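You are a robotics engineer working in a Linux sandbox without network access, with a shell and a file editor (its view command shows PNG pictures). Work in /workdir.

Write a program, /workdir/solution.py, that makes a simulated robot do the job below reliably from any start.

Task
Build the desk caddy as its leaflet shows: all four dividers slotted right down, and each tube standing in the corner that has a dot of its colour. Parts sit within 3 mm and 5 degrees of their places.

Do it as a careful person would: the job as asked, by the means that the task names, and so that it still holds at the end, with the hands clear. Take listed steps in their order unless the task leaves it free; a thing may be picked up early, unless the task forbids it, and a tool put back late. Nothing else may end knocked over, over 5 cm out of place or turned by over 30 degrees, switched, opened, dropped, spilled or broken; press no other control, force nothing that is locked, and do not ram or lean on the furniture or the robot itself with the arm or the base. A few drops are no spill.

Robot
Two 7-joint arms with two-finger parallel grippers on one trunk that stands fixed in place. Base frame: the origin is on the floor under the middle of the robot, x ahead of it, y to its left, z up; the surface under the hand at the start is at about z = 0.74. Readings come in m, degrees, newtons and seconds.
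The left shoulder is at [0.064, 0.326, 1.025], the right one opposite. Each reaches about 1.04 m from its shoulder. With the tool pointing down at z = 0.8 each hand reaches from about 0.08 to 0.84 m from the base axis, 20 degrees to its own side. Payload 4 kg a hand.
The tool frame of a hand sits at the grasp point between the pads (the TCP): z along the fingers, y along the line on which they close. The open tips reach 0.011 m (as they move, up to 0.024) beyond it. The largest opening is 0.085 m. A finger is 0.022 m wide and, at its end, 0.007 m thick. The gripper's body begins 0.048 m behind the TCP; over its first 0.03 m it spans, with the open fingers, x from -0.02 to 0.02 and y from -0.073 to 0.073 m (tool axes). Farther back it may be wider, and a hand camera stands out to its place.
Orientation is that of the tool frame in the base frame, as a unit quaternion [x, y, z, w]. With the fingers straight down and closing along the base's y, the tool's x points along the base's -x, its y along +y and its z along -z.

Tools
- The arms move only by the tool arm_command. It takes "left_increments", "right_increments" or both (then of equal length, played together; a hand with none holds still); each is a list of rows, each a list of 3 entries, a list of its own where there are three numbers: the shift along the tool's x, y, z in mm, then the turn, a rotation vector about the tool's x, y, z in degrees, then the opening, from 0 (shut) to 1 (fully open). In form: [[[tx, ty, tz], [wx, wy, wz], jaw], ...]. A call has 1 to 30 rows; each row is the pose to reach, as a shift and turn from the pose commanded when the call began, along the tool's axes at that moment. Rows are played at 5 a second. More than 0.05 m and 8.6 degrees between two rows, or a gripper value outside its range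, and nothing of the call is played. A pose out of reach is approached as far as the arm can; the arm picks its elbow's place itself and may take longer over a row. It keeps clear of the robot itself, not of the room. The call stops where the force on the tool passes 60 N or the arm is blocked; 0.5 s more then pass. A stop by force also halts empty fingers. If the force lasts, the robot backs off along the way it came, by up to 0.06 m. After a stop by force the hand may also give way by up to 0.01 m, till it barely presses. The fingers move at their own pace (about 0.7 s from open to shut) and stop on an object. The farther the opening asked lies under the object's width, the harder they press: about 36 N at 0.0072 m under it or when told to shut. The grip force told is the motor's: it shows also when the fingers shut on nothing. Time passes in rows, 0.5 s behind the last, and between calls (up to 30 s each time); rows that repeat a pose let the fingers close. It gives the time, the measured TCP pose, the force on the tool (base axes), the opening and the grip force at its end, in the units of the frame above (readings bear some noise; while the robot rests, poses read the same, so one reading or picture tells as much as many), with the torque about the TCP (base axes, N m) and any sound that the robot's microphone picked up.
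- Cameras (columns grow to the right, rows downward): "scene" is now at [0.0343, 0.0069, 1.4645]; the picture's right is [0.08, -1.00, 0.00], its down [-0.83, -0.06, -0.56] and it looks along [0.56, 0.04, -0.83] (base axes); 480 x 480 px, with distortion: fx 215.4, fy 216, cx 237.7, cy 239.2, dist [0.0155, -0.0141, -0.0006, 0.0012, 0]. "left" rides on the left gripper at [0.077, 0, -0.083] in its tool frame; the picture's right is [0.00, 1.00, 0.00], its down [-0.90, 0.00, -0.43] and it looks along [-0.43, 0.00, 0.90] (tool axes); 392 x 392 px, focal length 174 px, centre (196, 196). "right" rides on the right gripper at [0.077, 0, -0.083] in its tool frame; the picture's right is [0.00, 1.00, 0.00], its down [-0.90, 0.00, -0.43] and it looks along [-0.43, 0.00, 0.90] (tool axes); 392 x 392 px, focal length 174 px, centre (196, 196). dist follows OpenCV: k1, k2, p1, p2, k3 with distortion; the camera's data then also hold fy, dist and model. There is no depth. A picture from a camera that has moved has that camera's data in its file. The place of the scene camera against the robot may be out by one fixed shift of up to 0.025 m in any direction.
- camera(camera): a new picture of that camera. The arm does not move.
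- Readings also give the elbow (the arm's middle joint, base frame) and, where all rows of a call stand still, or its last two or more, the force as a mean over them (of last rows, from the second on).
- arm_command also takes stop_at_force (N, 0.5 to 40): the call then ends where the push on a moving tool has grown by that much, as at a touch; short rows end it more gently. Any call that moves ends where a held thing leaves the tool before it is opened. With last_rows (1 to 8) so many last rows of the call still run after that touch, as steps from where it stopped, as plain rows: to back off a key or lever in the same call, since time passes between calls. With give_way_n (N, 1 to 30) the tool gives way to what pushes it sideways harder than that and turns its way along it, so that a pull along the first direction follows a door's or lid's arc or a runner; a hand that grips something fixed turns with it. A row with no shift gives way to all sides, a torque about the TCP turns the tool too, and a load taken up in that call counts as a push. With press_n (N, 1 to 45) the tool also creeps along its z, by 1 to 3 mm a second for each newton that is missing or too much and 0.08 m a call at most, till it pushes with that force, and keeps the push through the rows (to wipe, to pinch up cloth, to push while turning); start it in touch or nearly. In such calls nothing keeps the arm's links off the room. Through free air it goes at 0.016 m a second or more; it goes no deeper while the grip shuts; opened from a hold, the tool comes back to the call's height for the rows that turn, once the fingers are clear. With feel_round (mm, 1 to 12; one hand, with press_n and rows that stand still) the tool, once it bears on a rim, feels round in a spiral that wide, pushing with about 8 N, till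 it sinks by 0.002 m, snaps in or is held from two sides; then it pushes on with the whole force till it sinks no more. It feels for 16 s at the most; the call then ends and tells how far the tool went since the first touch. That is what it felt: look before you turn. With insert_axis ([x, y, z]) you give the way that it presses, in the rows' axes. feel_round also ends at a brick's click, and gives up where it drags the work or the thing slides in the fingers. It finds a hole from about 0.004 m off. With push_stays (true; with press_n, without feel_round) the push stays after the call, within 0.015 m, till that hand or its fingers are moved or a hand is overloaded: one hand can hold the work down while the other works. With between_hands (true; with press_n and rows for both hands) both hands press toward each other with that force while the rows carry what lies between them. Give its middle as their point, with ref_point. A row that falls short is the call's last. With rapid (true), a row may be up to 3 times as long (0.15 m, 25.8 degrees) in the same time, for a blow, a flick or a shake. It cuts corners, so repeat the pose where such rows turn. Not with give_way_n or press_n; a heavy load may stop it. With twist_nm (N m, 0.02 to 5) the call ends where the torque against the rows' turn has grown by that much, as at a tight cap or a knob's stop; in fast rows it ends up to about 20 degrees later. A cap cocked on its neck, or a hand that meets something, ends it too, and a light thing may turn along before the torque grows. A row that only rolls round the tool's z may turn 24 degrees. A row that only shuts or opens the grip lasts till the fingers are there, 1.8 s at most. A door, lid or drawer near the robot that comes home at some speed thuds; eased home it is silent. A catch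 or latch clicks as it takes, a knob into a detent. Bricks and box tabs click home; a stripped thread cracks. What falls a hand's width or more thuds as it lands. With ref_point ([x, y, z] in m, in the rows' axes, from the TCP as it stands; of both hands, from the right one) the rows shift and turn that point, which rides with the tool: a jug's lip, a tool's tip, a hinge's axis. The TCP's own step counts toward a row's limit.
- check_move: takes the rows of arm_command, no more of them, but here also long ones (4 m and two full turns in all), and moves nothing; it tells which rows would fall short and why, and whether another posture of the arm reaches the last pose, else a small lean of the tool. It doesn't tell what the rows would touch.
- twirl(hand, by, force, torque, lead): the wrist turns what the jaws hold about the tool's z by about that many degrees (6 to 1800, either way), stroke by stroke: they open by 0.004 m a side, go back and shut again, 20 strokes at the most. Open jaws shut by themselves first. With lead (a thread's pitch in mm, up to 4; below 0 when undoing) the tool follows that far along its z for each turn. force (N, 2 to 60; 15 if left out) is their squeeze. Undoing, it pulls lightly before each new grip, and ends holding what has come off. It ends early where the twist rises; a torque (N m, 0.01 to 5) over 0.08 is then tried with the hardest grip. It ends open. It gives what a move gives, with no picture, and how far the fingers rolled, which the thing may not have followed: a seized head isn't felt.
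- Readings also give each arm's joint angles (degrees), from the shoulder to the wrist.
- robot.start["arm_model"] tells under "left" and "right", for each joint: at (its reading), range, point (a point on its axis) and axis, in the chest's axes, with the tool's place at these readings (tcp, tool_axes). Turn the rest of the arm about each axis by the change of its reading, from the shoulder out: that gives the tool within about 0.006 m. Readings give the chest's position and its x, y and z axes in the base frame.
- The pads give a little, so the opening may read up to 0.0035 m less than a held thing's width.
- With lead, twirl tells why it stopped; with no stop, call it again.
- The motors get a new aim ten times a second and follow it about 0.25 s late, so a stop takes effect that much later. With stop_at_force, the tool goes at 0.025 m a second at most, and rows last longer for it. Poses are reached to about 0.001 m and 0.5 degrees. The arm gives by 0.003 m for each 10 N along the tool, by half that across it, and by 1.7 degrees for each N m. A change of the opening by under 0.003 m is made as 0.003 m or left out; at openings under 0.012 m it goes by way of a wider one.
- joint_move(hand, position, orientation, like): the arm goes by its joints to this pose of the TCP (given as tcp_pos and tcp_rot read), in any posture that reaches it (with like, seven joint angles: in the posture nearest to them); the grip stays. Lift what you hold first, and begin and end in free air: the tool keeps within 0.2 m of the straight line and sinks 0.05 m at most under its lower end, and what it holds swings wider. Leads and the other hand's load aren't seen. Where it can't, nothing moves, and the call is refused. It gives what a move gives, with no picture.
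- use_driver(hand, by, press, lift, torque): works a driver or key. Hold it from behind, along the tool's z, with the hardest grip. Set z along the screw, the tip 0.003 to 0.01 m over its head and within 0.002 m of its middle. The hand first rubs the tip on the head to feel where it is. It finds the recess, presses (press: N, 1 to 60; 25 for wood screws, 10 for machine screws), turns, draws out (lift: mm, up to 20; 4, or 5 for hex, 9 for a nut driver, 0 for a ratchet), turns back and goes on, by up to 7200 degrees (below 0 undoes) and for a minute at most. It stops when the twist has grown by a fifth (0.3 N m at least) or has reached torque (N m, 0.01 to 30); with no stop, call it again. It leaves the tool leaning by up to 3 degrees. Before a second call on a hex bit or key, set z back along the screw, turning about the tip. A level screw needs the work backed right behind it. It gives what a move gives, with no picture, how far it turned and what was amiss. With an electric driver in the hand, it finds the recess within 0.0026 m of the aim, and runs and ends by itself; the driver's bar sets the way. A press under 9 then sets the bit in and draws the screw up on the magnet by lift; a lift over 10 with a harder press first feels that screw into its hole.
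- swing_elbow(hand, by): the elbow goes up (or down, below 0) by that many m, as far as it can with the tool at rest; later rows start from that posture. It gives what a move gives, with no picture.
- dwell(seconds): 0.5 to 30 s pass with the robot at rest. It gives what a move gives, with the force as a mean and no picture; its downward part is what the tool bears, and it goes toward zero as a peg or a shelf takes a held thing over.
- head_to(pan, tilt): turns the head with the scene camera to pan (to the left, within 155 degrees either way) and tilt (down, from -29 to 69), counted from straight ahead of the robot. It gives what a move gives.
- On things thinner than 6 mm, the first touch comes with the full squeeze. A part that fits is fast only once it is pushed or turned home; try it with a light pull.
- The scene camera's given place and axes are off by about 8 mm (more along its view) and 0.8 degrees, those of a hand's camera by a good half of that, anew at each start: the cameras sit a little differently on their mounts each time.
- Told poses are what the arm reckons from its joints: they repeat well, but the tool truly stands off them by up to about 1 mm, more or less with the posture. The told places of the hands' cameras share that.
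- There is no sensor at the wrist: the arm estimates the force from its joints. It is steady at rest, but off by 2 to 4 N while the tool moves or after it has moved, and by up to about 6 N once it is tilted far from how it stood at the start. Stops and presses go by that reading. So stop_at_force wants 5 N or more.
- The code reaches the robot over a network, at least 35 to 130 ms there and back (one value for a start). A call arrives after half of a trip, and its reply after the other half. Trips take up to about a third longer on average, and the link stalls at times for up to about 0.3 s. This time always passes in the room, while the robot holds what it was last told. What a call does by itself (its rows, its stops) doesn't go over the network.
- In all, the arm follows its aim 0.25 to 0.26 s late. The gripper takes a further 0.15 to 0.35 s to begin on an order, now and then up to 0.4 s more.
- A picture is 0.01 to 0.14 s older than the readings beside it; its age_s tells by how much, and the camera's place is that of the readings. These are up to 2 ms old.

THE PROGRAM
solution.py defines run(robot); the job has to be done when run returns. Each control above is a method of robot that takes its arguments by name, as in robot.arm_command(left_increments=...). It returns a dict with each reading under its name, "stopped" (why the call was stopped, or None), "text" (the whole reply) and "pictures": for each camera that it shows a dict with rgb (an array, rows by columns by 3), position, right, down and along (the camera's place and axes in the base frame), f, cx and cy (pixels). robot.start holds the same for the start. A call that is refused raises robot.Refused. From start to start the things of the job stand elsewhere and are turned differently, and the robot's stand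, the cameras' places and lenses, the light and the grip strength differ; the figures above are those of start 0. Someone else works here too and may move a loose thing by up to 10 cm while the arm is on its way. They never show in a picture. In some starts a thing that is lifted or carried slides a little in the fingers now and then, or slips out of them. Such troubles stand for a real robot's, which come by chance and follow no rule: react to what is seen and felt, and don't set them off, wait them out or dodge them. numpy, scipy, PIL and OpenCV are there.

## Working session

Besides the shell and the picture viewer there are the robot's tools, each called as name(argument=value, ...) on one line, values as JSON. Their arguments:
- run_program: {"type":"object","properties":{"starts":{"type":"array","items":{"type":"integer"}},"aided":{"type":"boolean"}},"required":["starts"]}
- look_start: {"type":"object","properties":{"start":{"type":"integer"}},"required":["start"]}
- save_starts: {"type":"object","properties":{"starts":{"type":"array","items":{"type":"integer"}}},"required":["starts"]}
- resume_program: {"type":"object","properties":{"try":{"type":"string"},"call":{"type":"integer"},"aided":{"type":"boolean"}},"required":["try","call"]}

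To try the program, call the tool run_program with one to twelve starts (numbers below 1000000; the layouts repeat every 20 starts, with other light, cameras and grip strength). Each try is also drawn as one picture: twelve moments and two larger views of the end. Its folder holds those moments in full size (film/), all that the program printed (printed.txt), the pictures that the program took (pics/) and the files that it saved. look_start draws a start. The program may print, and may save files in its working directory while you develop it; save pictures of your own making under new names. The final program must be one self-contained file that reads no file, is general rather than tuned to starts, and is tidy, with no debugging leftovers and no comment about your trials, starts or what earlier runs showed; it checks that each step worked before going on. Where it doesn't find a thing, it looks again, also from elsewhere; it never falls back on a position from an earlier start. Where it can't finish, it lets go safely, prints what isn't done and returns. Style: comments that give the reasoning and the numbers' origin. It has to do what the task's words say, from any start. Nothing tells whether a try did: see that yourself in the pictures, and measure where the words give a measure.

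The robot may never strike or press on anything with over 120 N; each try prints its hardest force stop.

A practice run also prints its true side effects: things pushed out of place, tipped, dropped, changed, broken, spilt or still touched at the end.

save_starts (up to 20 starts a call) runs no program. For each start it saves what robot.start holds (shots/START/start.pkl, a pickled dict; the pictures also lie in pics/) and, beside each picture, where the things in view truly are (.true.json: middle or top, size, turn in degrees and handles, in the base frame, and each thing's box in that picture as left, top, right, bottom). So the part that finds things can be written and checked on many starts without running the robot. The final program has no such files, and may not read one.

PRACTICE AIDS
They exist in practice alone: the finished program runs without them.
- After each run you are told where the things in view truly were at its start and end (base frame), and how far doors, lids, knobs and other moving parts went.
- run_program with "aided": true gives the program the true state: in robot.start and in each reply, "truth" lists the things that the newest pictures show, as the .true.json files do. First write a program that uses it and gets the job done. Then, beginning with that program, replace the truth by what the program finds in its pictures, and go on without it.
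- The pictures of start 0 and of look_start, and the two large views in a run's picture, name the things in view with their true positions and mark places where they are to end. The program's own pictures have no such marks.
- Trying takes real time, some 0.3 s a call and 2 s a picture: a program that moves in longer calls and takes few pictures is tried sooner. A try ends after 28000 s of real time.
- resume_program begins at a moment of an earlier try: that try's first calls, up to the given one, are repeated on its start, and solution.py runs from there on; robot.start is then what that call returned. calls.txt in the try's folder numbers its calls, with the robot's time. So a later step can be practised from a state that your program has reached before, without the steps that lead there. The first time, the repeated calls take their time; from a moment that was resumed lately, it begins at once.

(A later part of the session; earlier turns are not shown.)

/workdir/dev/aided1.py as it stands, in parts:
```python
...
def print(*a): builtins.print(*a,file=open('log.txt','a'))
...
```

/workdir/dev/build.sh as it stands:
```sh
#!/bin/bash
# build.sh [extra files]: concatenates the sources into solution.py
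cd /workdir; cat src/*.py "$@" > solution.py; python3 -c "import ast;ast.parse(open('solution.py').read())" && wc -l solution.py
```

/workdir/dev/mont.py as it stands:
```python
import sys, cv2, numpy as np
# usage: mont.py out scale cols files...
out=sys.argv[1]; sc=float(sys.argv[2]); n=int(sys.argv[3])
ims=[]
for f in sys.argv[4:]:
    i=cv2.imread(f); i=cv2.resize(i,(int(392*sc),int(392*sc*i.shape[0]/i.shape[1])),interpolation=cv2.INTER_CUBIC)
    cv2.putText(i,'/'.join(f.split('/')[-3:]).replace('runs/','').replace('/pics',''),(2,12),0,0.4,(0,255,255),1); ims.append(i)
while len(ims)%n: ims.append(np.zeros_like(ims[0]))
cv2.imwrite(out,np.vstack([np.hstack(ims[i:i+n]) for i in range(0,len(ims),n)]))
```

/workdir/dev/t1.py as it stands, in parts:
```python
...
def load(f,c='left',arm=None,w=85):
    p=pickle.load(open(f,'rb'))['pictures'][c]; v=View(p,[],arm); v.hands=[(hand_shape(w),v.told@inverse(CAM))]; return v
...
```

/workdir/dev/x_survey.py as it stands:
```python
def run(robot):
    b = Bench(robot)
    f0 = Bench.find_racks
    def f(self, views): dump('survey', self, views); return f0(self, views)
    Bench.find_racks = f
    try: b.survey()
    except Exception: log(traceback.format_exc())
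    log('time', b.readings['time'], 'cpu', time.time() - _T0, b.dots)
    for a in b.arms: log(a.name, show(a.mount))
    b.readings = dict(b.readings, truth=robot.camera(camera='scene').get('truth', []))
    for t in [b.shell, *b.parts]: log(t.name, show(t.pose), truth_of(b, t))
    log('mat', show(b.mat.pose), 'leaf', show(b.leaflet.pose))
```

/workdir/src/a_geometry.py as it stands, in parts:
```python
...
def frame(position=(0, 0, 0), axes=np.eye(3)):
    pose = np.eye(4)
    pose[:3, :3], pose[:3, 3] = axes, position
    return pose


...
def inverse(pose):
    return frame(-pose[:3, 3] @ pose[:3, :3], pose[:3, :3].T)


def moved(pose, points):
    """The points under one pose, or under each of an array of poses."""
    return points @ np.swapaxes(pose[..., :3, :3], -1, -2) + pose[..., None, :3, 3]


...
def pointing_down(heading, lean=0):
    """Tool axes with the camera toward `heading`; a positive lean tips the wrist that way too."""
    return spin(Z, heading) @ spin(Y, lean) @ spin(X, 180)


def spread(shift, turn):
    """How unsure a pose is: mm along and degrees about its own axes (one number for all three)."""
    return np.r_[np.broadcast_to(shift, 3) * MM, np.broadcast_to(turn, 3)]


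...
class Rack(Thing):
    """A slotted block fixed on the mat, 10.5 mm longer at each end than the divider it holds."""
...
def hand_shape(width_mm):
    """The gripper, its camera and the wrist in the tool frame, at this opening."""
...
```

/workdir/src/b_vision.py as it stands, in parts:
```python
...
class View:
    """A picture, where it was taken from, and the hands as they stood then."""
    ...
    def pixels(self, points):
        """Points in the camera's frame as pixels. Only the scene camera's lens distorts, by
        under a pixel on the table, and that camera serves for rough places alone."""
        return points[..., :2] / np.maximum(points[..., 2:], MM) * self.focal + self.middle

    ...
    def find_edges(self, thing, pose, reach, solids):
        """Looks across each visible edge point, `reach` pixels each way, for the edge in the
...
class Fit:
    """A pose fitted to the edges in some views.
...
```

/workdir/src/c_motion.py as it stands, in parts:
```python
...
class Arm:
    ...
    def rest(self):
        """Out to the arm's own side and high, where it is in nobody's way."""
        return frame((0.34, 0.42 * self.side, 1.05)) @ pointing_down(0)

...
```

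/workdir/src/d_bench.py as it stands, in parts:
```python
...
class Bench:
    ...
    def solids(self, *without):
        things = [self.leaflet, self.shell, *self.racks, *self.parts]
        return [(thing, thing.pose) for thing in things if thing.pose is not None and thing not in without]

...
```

run_program(starts=[0,4,11], aided=true)

```text
start 0: the program ran to its end; ended at 84 s after 41 calls; force stops 0; side effects: none; picture: runs/009_start0/film.png
truly, at the start (base frame, m): short divider middle [0.612, 0.354, 0.769], turned -90.0 degrees; short divider middle [0.552, 0.354, 0.769], turned -90.0 degrees; short divider middle [0.492, 0.354, 0.769], turned -90.0 degrees; long handle divider middle [0.685, 0.354, 0.805], turned -90.0 degrees; blue paper tube middle [0.688, -0.069, 0.804], turned 122.0 degrees; yellow paper tube middle [0.668, -0.37, 0.761], turned -3.0 degrees; green paper tube middle [0.582, -0.244, 0.789], turned -132.0 degrees; purple paper tube middle [0.512, -0.115, 0.789], turned 24.0 degrees; desk caddy project board middle [0.562, 0.094, 0.752], turned -90.0 degrees; caddy shell middle [0.602, 0.094, 0.772], turned -90.0 degrees
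truly, at the end (base frame, m): short divider middle [0.612, 0.354, 0.769], turned -90.0 degrees; short divider middle [0.552, 0.354, 0.769], turned -90.0 degrees; short divider middle [0.492, 0.354, 0.769], turned -90.0 degrees; long handle divider middle [0.685, 0.354, 0.805], turned -90.0 degrees; blue paper tube middle [0.688, -0.069, 0.804], turned 122.0 degrees; yellow paper tube middle [0.668, -0.37, 0.761], turned -3.0 degrees; green paper tube middle [0.582, -0.244, 0.789], turned -132.0 degrees; purple paper tube middle [0.512, -0.115, 0.789], turned 24.0 degrees; caddy shell middle [0.602, 0.094, 0.772], turned -90.0 degrees; desk caddy project board middle [0.562, 0.094, 0.752], turned -90.0 degrees

start 4: the program ran to its end; ended at 116 s after 42 calls; force stops 0; side effects: none; picture: runs/009_start4/film.png
truly, at the start (base frame, m): short divider middle [0.462, 0.204, 0.769], turned -90.0 degrees; short divider middle [0.402, 0.204, 0.769], turned -90.0 degrees; short divider middle [0.342, 0.204, 0.769], turned -90.0 degrees; long handle divider middle [0.535, 0.204, 0.805], turned -90.0 degrees; blue paper tube middle [0.52, -0.23, 0.804], turned -105.0 degrees; yellow paper tube middle [0.555, -0.377, 0.804], turned -152.0 degrees; green paper tube middle [0.405, -0.428, 0.789], turned -21.0 degrees; purple paper tube middle [0.415, -0.273, 0.789], turned 60.0 degrees; caddy shell middle [0.452, -0.056, 0.772], turned -90.0 degrees; desk caddy project board middle [0.412, -0.056, 0.752], turned -90.0 degrees; desk caddy leaflet middle [0.727, -0.118, 0.873], turned -92.0 degrees; cardboard base middle [0.57, 0.44, 0.745], turned 76.0 degrees
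truly, at the end (base frame, m): short divider middle [0.462, 0.204, 0.769], turned -90.0 degrees; short divider middle [0.402, 0.204, 0.769], turned -90.0 degrees; short divider middle [0.342, 0.204, 0.769], turned -90.0 degrees; long handle divider middle [0.535, 0.204, 0.805], turned -90.0 degrees; blue paper tube middle [0.52, -0.23, 0.804], turned -105.0 degrees; yellow paper tube middle [0.555, -0.377, 0.804], turned -152.0 degrees; green paper tube middle [0.405, -0.428, 0.789], turned -21.0 degrees; purple paper tube middle [0.415, -0.273, 0.789], turned 60.0 degrees; cardboard base middle [0.57, 0.44, 0.745], turned 76.0 degrees

start 11: the program ran to its end; ended at 84 s after 41 calls; force stops 0; side effects: none; picture: runs/009_start11/film.png
truly, at the start (base frame, m): short divider middle [0.662, 0.404, 0.769], turned -90.0 degrees; short divider middle [0.602, 0.404, 0.769], turned -90.0 degrees; short divider middle [0.542, 0.404, 0.769], turned -90.0 degrees; long handle divider middle [0.735, 0.404, 0.805], turned -90.0 degrees; blue paper tube middle [0.751, -0.063, 0.804], turned -16.0 degrees; yellow paper tube middle [0.739, -0.21, 0.804], turned 32.0 degrees; green paper tube middle [0.615, -0.195, 0.789], turned 30.0 degrees; purple paper tube middle [0.583, -0.038, 0.789], turned -122.0 degrees; desk caddy project board middle [0.612, 0.144, 0.752], turned -90.0 degrees; caddy shell middle [0.652, 0.144, 0.772], turned -90.0 degrees
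truly, at the end (base frame, m): short divider middle [0.662, 0.404, 0.769], turned -90.0 degrees; short divider middle [0.602, 0.404, 0.769], turned -90.0 degrees; short divider middle [0.542, 0.404, 0.769], turned -90.0 degrees; long handle divider middle [0.735, 0.404, 0.805], turned -90.0 degrees; blue paper tube middle [0.751, -0.063, 0.804], turned -16.0 degrees; yellow paper tube middle [0.739, -0.21, 0.804], turned 32.0 degrees; green paper tube middle [0.615, -0.195, 0.789], turned 30.0 degrees; purple paper tube middle [0.583, -0.038, 0.789], turned -122.0 degrees; caddy shell middle [0.652, 0.144, 0.772], turned -90.0 degrees; desk caddy project board middle [0.612, 0.144, 0.752], turned -90.0 degrees; desk caddy leaflet middle [0.93, 0.062, 0.873], turned -98.0 degrees
```

```bash
cd /workdir && cat runs/009_start0/log.txt | cut -c1-170; for s in 4 11; do grep -v "   fit" runs/009_start$s/log.txt; done; python3 dev/mont.py /tmp/a.png 0.8 6 $(ls runs/009_start0/pics/*.png | grep -v 000_)
```

```text
      fit shell 6 sup 0.98 1349 [603.   94.1 748.8   0.    0.    0.2] d [ 0.   0.2 -0.2  0.   0.   0.6]
      fit shell 6 sup 0.90 1332 [603.1  92.8 749.2   0.    0.   -1.4] d [-2.   4.9  0.4  0.   0.  -0.7]
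Traceback (most recent call last):
  File "solution.py", line 1112, in run
    try: b.survey()
         ~~~~~~~~^^
  File "solution.py", line 967, in survey
    arm.go(arm.rest)
    ~~~~~~^^^^^^^^^^
  File "solution.py", line 816, in go
    self.travel(legs)
    ~~~~~~~~~~~^^^^^^
  File "solution.py", line 820, in travel
    raise Setback(f"the {self.name} hand finds no clear way")
<run_path>.Setback: the right hand finds no clear way

time 84.2 cpu 41.16066265106201 {}
left [-0.6 -0.6  6.   0.1 -0.2 -0.3]
right [-1.6  2.6 10.7  0.1 -0.4  1.2]
shell [603.1  92.8 749.2   0.    0.   -1.4] ('err', array([ 1.1, -1.2,  0.2]), -90.0, 0)
short divider 1 None [([0.612, 0.354, 0.769], -90.0, 0), ([0.552, 0.354, 0.769], -90.0, 0), ([0.492, 0.354, 0.769], -90.0, 0)]
short divider 2 None [([0.612, 0.354, 0.769], -90.0, 0), ([0.552, 0.354, 0.769], -90.0, 0), ([0.492, 0.354, 0.769], -90.0, 0)]
short divider 3 None [([0.612, 0.354, 0.769], -90.0, 0), ([0.552, 0.354, 0.769], -90.0, 0), ([0.492, 0.354, 0.769], -90.0, 0)]
long divider None [([0.685, 0.354, 0.805], -90.0, 2)]
yellow tube None [([0.668, -0.37, 0.761], -3.0, 90)]
blue tube None [([0.688, -0.069, 0.804], 122.0, 0)]
purple tube None [([0.512, -0.115, 0.789], 24.0, 0)]
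green tube None [([0.582, -0.244, 0.789], -132.0, 0)]
mat [559.4 104.7 749.    0.    0.   -0.6] leaf [778.9 138.2 740.   -0.7  20.    4. ]
time 85.6 cpu 123.00166177749634 {'yellow': (1, -1), 'blue': (1, 1), 'purple': (-1, -1), 'green': (-1, 1)}
left [-0.4 -3.  -2.1  0.4  0.2 -0.2]
right [-2.4 -3.7 -1.3  0.  -0.1  0.3]
shell [452.9 -55.3 749.1   0.    0.   -0.4] []
short divider 1 [463.  205.4 769.   -0.5  -0.5  90.2] ('err', array([ 1. ,  1.4, -0. ]), -90.0, 0)
short divider 2 [343.2 204.1 768.8  -0.1  -0.1  90.3] ('err', array([ 1.2,  0.1, -0.2]), -90.0, 0)
short divider 3 [402.7 205.2 768.9  -0.5  -0.5  90.4] ('err', array([ 0.7,  1.2, -0.1]), -90.0, 0)
long divider [535.9 205.5 804.2  -1.5  -1.5  90.1] ('err', array([ 0.9,  1.5, -0.8]), -90.0, 2)
yellow tube None [([0.555, -0.377, 0.804], -152.0, 0)]
blue tube [ 521.9 -229.7  803.3    0.     0.2    0. ] ('err', array([ 1.9,  0.3, -0.7]), -105.0, 0)
purple tube [ 416.1 -272.2  788.9    0.1   -0.9    0. ] ('err', array([ 1.1,  0.8, -0.1]), 60.0, 0)
green tube [ 405.2 -427.9  788.8   -0.4    1.     0. ] ('err', array([ 0.2,  0.1, -0.2]), -21.0, 0)
mat [411.1 -53.8 749.    0.    0.    0.1] leaf [ 641.2 -115.5  740.     0.3   20.    -1.8]
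Traceback (most recent call last):
  File "solution.py", line 1112, in run
    try: b.survey()
         ~~~~~~~~^^
  File "solution.py", line 967, in survey
    arm.go(arm.rest)
    ~~~~~~^^^^^^^^^^
  File "solution.py", line 816, in go
    self.travel(legs)
    ~~~~~~~~~~~^^^^^^
  File "solution.py", line 820, in travel
    raise Setback(f"the {self.name} hand finds no clear way")
<run_path>.Setback: the right hand finds no clear way

time 83.9 cpu 42.079543590545654 {}
left [ 1.2  4.7 -7.2 -0.1 -0.   0.2]
right [ 1.4 -1.5 -4.8 -0.2  0.   0.6]
shell [650.2 145.1 748.3   0.    0.    0.1] ('err', array([-1.8,  1.1, -0.7]), -90.0, 0)
short divider 1 None [([0.662, 0.404, 0.769], -90.0, 0), ([0.602, 0.404, 0.769], -90.0, 0), ([0.542, 0.404, 0.769], -90.0, 0)]
short divider 2 None [([0.662, 0.404, 0.769], -90.0, 0), ([0.602, 0.404, 0.769], -90.0, 0), ([0.542, 0.404, 0.769], -90.0, 0)]
short divider 3 None [([0.662, 0.404, 0.769], -90.0, 0), ([0.602, 0.404, 0.769], -90.0, 0), ([0.542, 0.404, 0.769], -90.0, 0)]
long divider None [([0.735, 0.404, 0.805], -90.0, 2)]
yellow tube None [([0.739, -0.21, 0.804], 32.0, 0)]
blue tube None [([0.751, -0.063, 0.804], -16.0, 0)]
purple tube None [([0.583, -0.038, 0.789], -122.0, 0)]
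green tube None [([0.615, -0.195, 0.789], 30.0, 0)]
mat [611.2 140.3 749.    0.    0.    0.2] leaf [870.5  78.7 740.    1.5  20.   -8.4]
```

View /tmp/a.png

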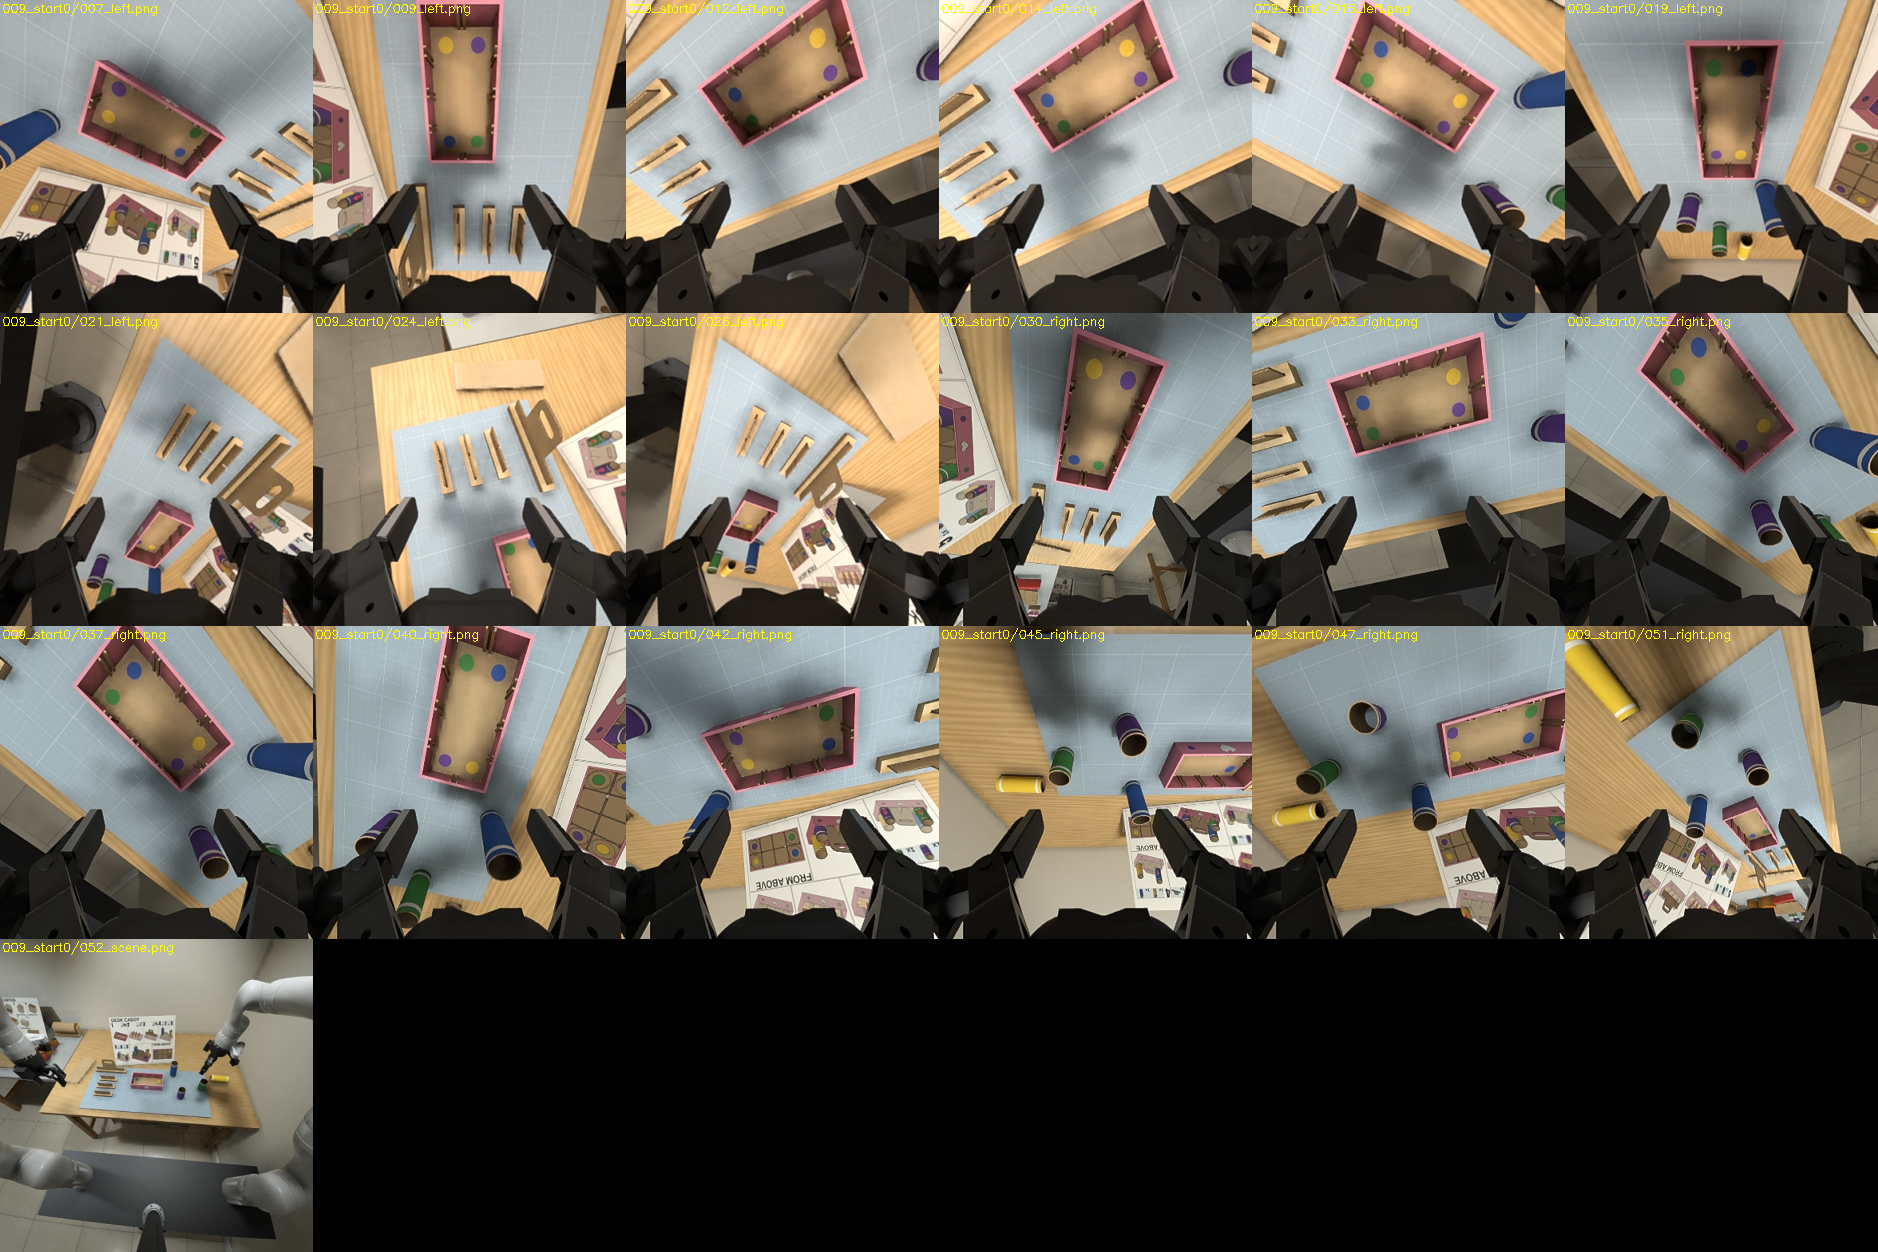

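```bash
cd /workdir && python3 - <<'E'
s=open('src/c_motion.py').read()
s=s.replace('''        """Out to the arm's own side and high, where it is in nobody's way."""
        return frame((0.34, 0.42 * self.side, 1.05)) @ pointing_down(0)''','''        """High in front of the arm's own shoulder, where it is in nobody's way."""
        return frame((0.34, 0.32 * self.side, 1.06)) @ pointing_down(0)''')
open('src/c_motion.py','w').write(s)
E
dev/build.sh dev/hooks.py dev/x_survey.py; grep "fit yellow" runs/009_start4/log.txt
cat > dev/off.py <<'E'
import sys,pickle,time,json,glob,numpy as np,cv2
exec(''.join(open(f).read() for f in sorted(glob.glob('/workdir/src/*.py'))))
np.set_printoptions(precision=2,suppress=True,linewidth=220)
def show(p): return None if p is None else np.r_[p[:3, 3] * 1000, Rotation.from_matrix(p[:3, :3]).as_rotvec(degrees=True)].round(1)
def restore(f):
    d=pickle.load(open(f,'rb')); s=d['state']
    class R: start=s['readings']; Refused=KeyError
    b=Bench(R)
    for t in [b.mat,b.leaflet,b.shell,*b.parts]: t.pose=s['things'][t.name]
    for long,p in s['racks']:
        r=Rack(b.cards[3 if long else 0]); r.pose=p; b.racks.append(r)
    for a,m in zip(b.arms,s['mounts']): a.mount=m
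    b.last_seen={p:s['last'][p.name] for p in b.parts if p.name in s['last']}; b.dots=s['dots']
    V=[]
    for v in d['views']:
        w=View(dict(rgb=v['rgb'],position=v['told'][:3,3],right=v['told'][:3,0],down=v['told'][:3,1],along=v['told'][:3,2],f=v['focal'][0],fy=v['focal'][1],cx=v['middle'][0]+.5,cy=v['middle'][1]+.5),[(hand_shape(w),p) for w,p in v['hands']],{a.name:a for a in b.arms}.get(v['arm']))
        w.anchor=v['anchor']; V.append(w)
    return b,V,d
def draw(view,items,solids=(),sc=2,crop=None):
    im=cv2.resize(view.rgb.clip(0,255).astype(np.uint8),None,fx=sc,fy=sc,interpolation=cv2.INTER_CUBIC)
    for th,pose in items:
        if pose is None: continue
        try: e=view.find_edges(th,pose,1.5,[s for s in solids if s[0] is not th])
        except NotImplementedError:
            for p in view.pixels(moved(inverse(view.pose)@pose,th.corners)): cv2.circle(im,tuple(int(x) for x in np.clip((p+.5)*sc,-9999,9999)),2,(0,255,255),-1)
            continue
        if not e: continue
        px=view.pixels(moved(inverse(view.pose)@pose,e[0]))
        for p,f,c in zip(px,e[1],e[3]):
            ok=c>0.5 and np.linalg.norm(p-f)<1
            cv2.circle(im,tuple(int(x) for x in (p+.5)*sc),1,(0,255,0) if ok else (255,0,0),-1)
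    if crop is not None:
        c,n=crop; p=view.pixels(moved(inverse(view.pose),c[None]))[0]*sc
        im=cv2.getRectSubPix(im,(n,n),(float(round(p[0])),float(round(p[1]))))
    return im[...,::-1]
def sheet(ims,n,out='/tmp/a.png'):
    ims=list(ims)
    while len(ims)%n: ims.append(np.zeros_like(ims[0]))
    cv2.imwrite(out,np.vstack([np.hstack(ims[i:i+n]) for i in range(0,len(ims),n)]))
E
cat > /tmp/t.py <<'E'
exec(open('/workdir/dev/off.py').read())
b,V,d=restore(glob.glob('runs/009_start4/d01*')[0])
t=b.tubes[0]; t.pose=frame((.556,-.3765,.804))
f=Fit(t,t.pose,V,b.solids(t),spread(4,(4,4,0))); print(show(f.pose),f.support,f.seen)
sheet([draw(v,[(t,f.pose)],b.solids(),4,(t.place,400)) for v in V[9:]],5)
E
python3 /tmp/t.py
```

```text
1118 solution.py
      fit yellow tube 18 sup 0.46 397 [ 556.2 -377.6  804.3    0.1   -0.3    0. ] d [-5.   1.7  9.3  0.1 -0.3  0. ]
      fit yellow tube 18 sup 0.46 398 [ 556.1 -377.5  804.6    0.1   -0.4    0. ] d [ 0.7 -2.3  0.6  0.1 -0.4  0. ]
      fit yellow tube 18 sup 0.11 425 [ 588.5 -387.3  769.9 -119.8   21.   113.6] d [ 0.1 -3.1 -9.4 -2.1  3.1 -0. ]
      fit yellow tube 18 sup 0.15 462 [ 592.4 -381.6  766.3 -125.3    8.4  121.5] d [-5.3 -2.6 -6.2 -2.6  1.7 -0. ]
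[ 556.1 -377.6  804.6    0.1   -0.4    0. ] 0.5136630918403592 355
```

View /tmp/a.png

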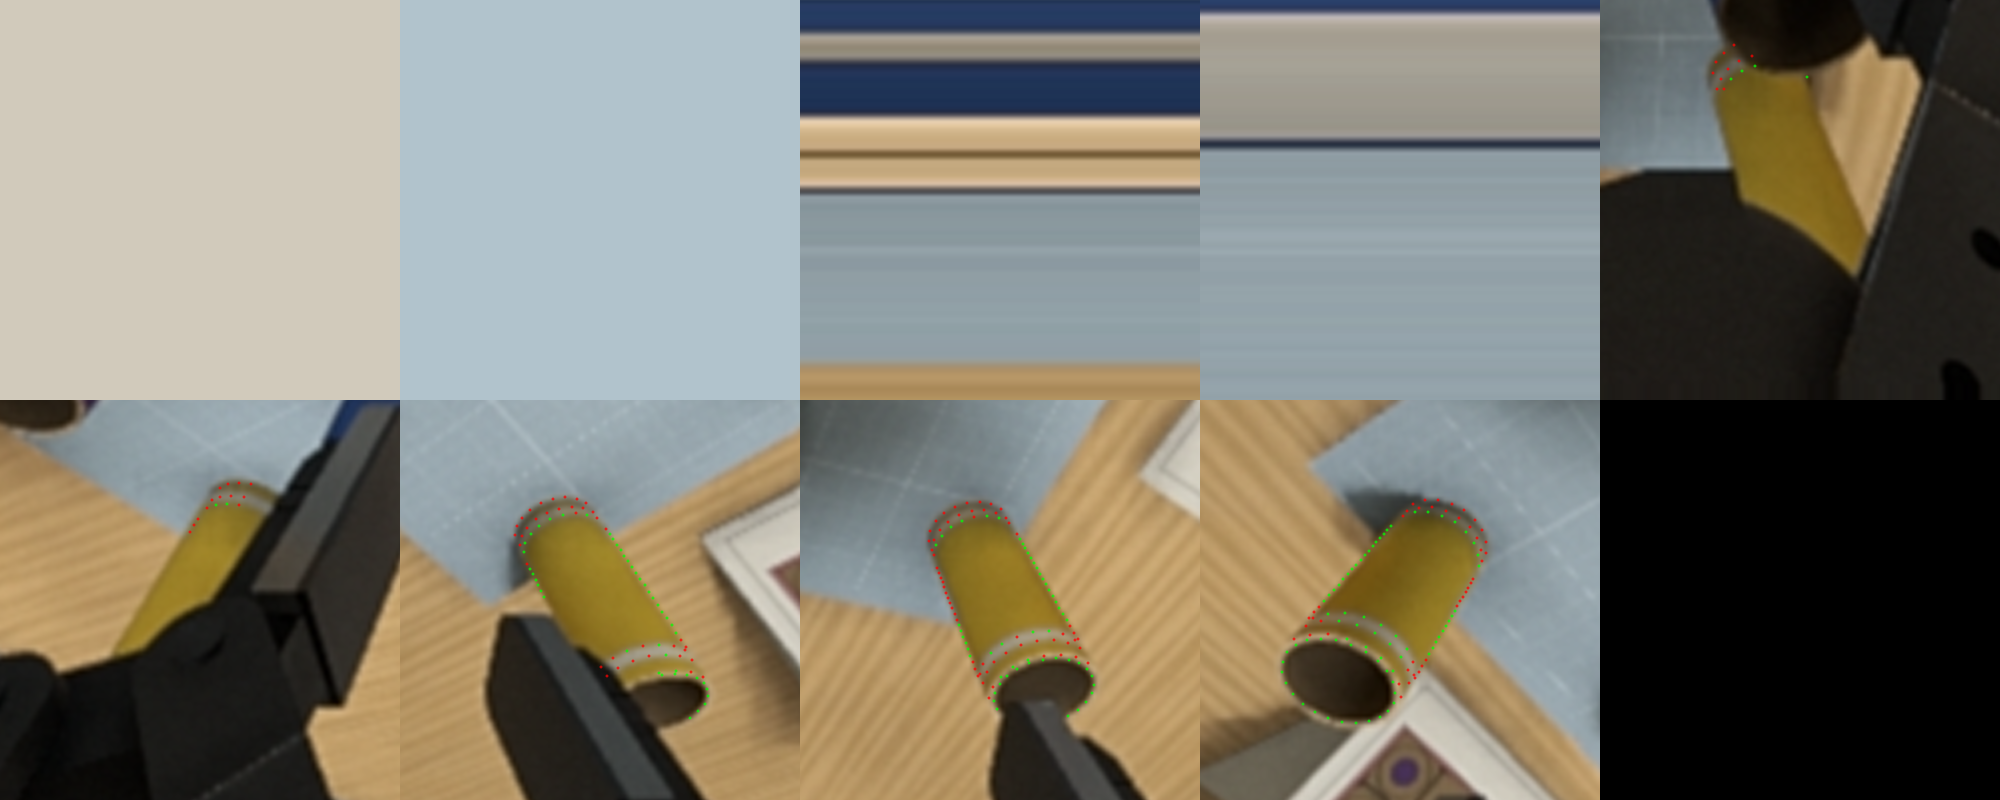

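run_program(starts=[0,11,2,5,10,3], aided=true)

```text
start 0: the program ran to its end; ended at 120 s after 42 calls; force stops 0; side effects: none; picture: runs/010_start0/film.png
truly, at the start (base frame, m): short divider middle [0.612, 0.354, 0.769], turned -90.0 degrees; short divider middle [0.552, 0.354, 0.769], turned -90.0 degrees; short divider middle [0.492, 0.354, 0.769], turned -90.0 degrees; long handle divider middle [0.685, 0.354, 0.805], turned -90.0 degrees; blue paper tube middle [0.688, -0.069, 0.804], turned 122.0 degrees; yellow paper tube middle [0.668, -0.37, 0.761], turned -3.0 degrees; green paper tube middle [0.582, -0.244, 0.789], turned -132.0 degrees; purple paper tube middle [0.512, -0.115, 0.789], turned 24.0 degrees; desk caddy project board middle [0.562, 0.094, 0.752], turned -90.0 degrees; caddy shell middle [0.602, 0.094, 0.772], turned -90.0 degrees
truly, at the end (base frame, m): short divider middle [0.612, 0.354, 0.769], turned -90.0 degrees; short divider middle [0.552, 0.354, 0.769], turned -90.0 degrees; short divider middle [0.492, 0.354, 0.769], turned -90.0 degrees; long handle divider middle [0.685, 0.354, 0.805], turned -90.0 degrees; blue paper tube middle [0.688, -0.069, 0.804], turned 122.0 degrees; yellow paper tube middle [0.668, -0.37, 0.761], turned -3.0 degrees; green paper tube middle [0.582, -0.244, 0.789], turned -132.0 degrees; purple paper tube middle [0.512, -0.115, 0.789], turned 24.0 degrees; desk caddy project board middle [0.562, 0.094, 0.752], turned -90.0 degrees

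start 11: the program ran to its end; ended at 120 s after 42 calls; force stops 0; side effects: none; picture: runs/010_start11/film.png
truly, at the start (base frame, m): short divider middle [0.662, 0.404, 0.769], turned -90.0 degrees; short divider middle [0.602, 0.404, 0.769], turned -90.0 degrees; short divider middle [0.542, 0.404, 0.769], turned -90.0 degrees; long handle divider middle [0.735, 0.404, 0.805], turned -90.0 degrees; blue paper tube middle [0.751, -0.063, 0.804], turned -16.0 degrees; yellow paper tube middle [0.739, -0.21, 0.804], turned 32.0 degrees; green paper tube middle [0.615, -0.195, 0.789], turned 30.0 degrees; purple paper tube middle [0.583, -0.038, 0.789], turned -122.0 degrees; desk caddy project board middle [0.612, 0.144, 0.752], turned -90.0 degrees; caddy shell middle [0.652, 0.144, 0.772], turned -90.0 degrees
truly, at the end (base frame, m): short divider middle [0.662, 0.404, 0.769], turned -90.0 degrees; short divider middle [0.602, 0.404, 0.769], turned -90.0 degrees; short divider middle [0.542, 0.404, 0.769], turned -90.0 degrees; long handle divider middle [0.735, 0.404, 0.805], turned -90.0 degrees; blue paper tube middle [0.751, -0.063, 0.804], turned -16.0 degrees; yellow paper tube middle [0.739, -0.21, 0.804], turned 32.0 degrees; green paper tube middle [0.615, -0.195, 0.789], turned 30.0 degrees; purple paper tube middle [0.583, -0.038, 0.789], turned -122.0 degrees; desk caddy project board middle [0.612, 0.144, 0.752], turned -90.0 degrees

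start 2: the program ran to its end; ended at 120 s after 42 calls; force stops 0; side effects: none; picture: runs/010_start2/film.png
truly, at the start (base frame, m): short divider middle [0.562, 0.404, 0.769], turned -90.0 degrees; short divider middle [0.502, 0.404, 0.769], turned -90.0 degrees; short divider middle [0.442, 0.404, 0.769], turned -90.0 degrees; long handle divider middle [0.635, 0.404, 0.805], turned -90.0 degrees; blue paper tube middle [0.647, -0.017, 0.804], turned -123.0 degrees; yellow paper tube middle [0.696, -0.312, 0.76], turned 19.0 degrees; green paper tube middle [0.499, -0.3, 0.76], turned 0.0 degrees; purple paper tube middle [0.474, -0.049, 0.789], turned 110.0 degrees; caddy shell middle [0.552, 0.144, 0.772], turned -90.0 degrees; desk caddy project board middle [0.512, 0.144, 0.752], turned -90.0 degrees; desk caddy leaflet middle [0.812, 0.084, 0.873], turned -93.0 degrees; cardboard base middle [0.781, 0.6, 0.745], turned 89.0 degrees
truly, at the end (base frame, m): short divider middle [0.562, 0.404, 0.769], turned -90.0 degrees; short divider middle [0.502, 0.404, 0.769], turned -90.0 degrees; short divider middle [0.442, 0.404, 0.769], turned -90.0 degrees; long handle divider middle [0.635, 0.404, 0.805], turned -90.0 degrees; blue paper tube middle [0.647, -0.017, 0.804], turned -123.0 degrees; yellow paper tube middle [0.696, -0.312, 0.76], turned 19.0 degrees; green paper tube middle [0.499, -0.3, 0.76], turned 0.0 degrees; purple paper tube middle [0.474, -0.049, 0.789], turned 110.0 degrees; desk caddy project board middle [0.512, 0.144, 0.752], turned -90.0 degrees; caddy shell middle [0.552, 0.144, 0.772], turned -90.0 degrees

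start 5: the program ran to its end; ended at 123 s after 42 calls; force stops 0; side effects: none; picture: runs/010_start5/film.png
truly, at the start (base frame, m): short divider middle [0.512, 0.354, 0.769], turned -90.0 degrees; short divider middle [0.452, 0.354, 0.769], turned -90.0 degrees; short divider middle [0.392, 0.354, 0.769], turned -90.0 degrees; long handle divider middle [0.585, 0.354, 0.805], turned -90.0 degrees; blue paper tube middle [0.603, -0.046, 0.804], turned 174.0 degrees; yellow paper tube middle [0.707, -0.184, 0.76], turned -88.0 degrees; green paper tube middle [0.424, -0.216, 0.789], turned -174.0 degrees; purple paper tube middle [0.483, -0.131, 0.789], turned -94.0 degrees; caddy shell middle [0.502, 0.094, 0.772], turned -90.0 degrees; desk caddy project board middle [0.462, 0.094, 0.752], turned -90.0 degrees; desk caddy leaflet middle [0.795, 0.11, 0.873], turned -82.0 degrees
truly, at the end (base frame, m): short divider middle [0.512, 0.354, 0.769], turned -90.0 degrees; short divider middle [0.452, 0.354, 0.769], turned -90.0 degrees; short divider middle [0.392, 0.354, 0.769], turned -90.0 degrees; long handle divider middle [0.585, 0.354, 0.805], turned -90.0 degrees; blue paper tube middle [0.603, -0.046, 0.804], turned 174.0 degrees; yellow paper tube middle [0.707, -0.184, 0.76], turned -88.0 degrees; green paper tube middle [0.424, -0.216, 0.789], turned -174.0 degrees; purple paper tube middle [0.483, -0.131, 0.789], turned -94.0 degrees; desk caddy project board middle [0.462, 0.094, 0.752], turned -90.0 degrees; caddy shell middle [0.502, 0.094, 0.772], turned -90.0 degrees

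start 10: the program ran to its end; ended at 115 s after 41 calls; force stops 0; side effects: none; picture: runs/010_start10/film.png
truly, at the start (base frame, m): short divider middle [0.662, 0.204, 0.769], turned -90.0 degrees; short divider middle [0.602, 0.204, 0.769], turned -90.0 degrees; short divider middle [0.542, 0.204, 0.769], turned -90.0 degrees; long handle divider middle [0.735, 0.204, 0.805], turned -90.0 degrees; blue paper tube middle [0.717, -0.213, 0.804], turned -170.0 degrees; yellow paper tube middle [0.719, -0.42, 0.804], turned 110.0 degrees; green paper tube middle [0.631, -0.323, 0.789], turned 143.0 degrees; purple paper tube middle [0.56, -0.233, 0.789], turned 83.0 degrees; caddy shell middle [0.652, -0.056, 0.772], turned -90.0 degrees; desk caddy project board middle [0.612, -0.056, 0.752], turned -90.0 degrees
truly, at the end (base frame, m): short divider middle [0.662, 0.204, 0.769], turned -90.0 degrees; short divider middle [0.602, 0.204, 0.769], turned -90.0 degrees; short divider middle [0.542, 0.204, 0.769], turned -90.0 degrees; long handle divider middle [0.735, 0.204, 0.805], turned -90.0 degrees; blue paper tube middle [0.717, -0.213, 0.804], turned -170.0 degrees; yellow paper tube middle [0.719, -0.42, 0.804], turned 110.0 degrees; green paper tube middle [0.631, -0.323, 0.789], turned 143.0 degrees; purple paper tube middle [0.56, -0.233, 0.789], turned 83.0 degrees

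start 3: the program ran to its end; ended at 126 s after 42 calls; force stops 0; side effects: none; picture: runs/010_start3/film.png
truly, at the start (base frame, m): short divider middle [0.462, 0.404, 0.769], turned -90.0 degrees; short divider middle [0.402, 0.404, 0.769], turned -90.0 degrees; short divider middle [0.342, 0.404, 0.769], turned -90.0 degrees; long handle divider middle [0.535, 0.404, 0.805], turned -90.0 degrees; blue paper tube middle [0.508, -0.033, 0.804], turned 50.0 degrees; yellow paper tube middle [0.548, -0.204, 0.804], turned -51.0 degrees; green paper tube middle [0.36, -0.216, 0.789], turned -121.0 degrees; purple paper tube middle [0.374, -0.067, 0.789], turned -46.0 degrees; caddy shell middle [0.452, 0.144, 0.772], turned -90.0 degrees; desk caddy project board middle [0.412, 0.144, 0.752], turned -90.0 degrees; desk caddy leaflet middle [0.735, 0.193, 0.873], turned -85.0 degrees
truly, at the end (base frame, m): short divider middle [0.462, 0.404, 0.769], turned -90.0 degrees; short divider middle [0.402, 0.404, 0.769], turned -90.0 degrees; short divider middle [0.342, 0.404, 0.769], turned -90.0 degrees; long handle divider middle [0.535, 0.404, 0.805], turned -90.0 degrees; blue paper tube middle [0.508, -0.033, 0.804], turned 50.0 degrees; yellow paper tube middle [0.548, -0.204, 0.804], turned -51.0 degrees; green paper tube middle [0.36, -0.216, 0.789], turned -121.0 degrees; purple paper tube middle [0.374, -0.067, 0.789], turned -46.0 degrees; desk caddy project board middle [0.412, 0.144, 0.752], turned -90.0 degrees; caddy shell middle [0.452, 0.144, 0.772], turned -90.0 degrees
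```

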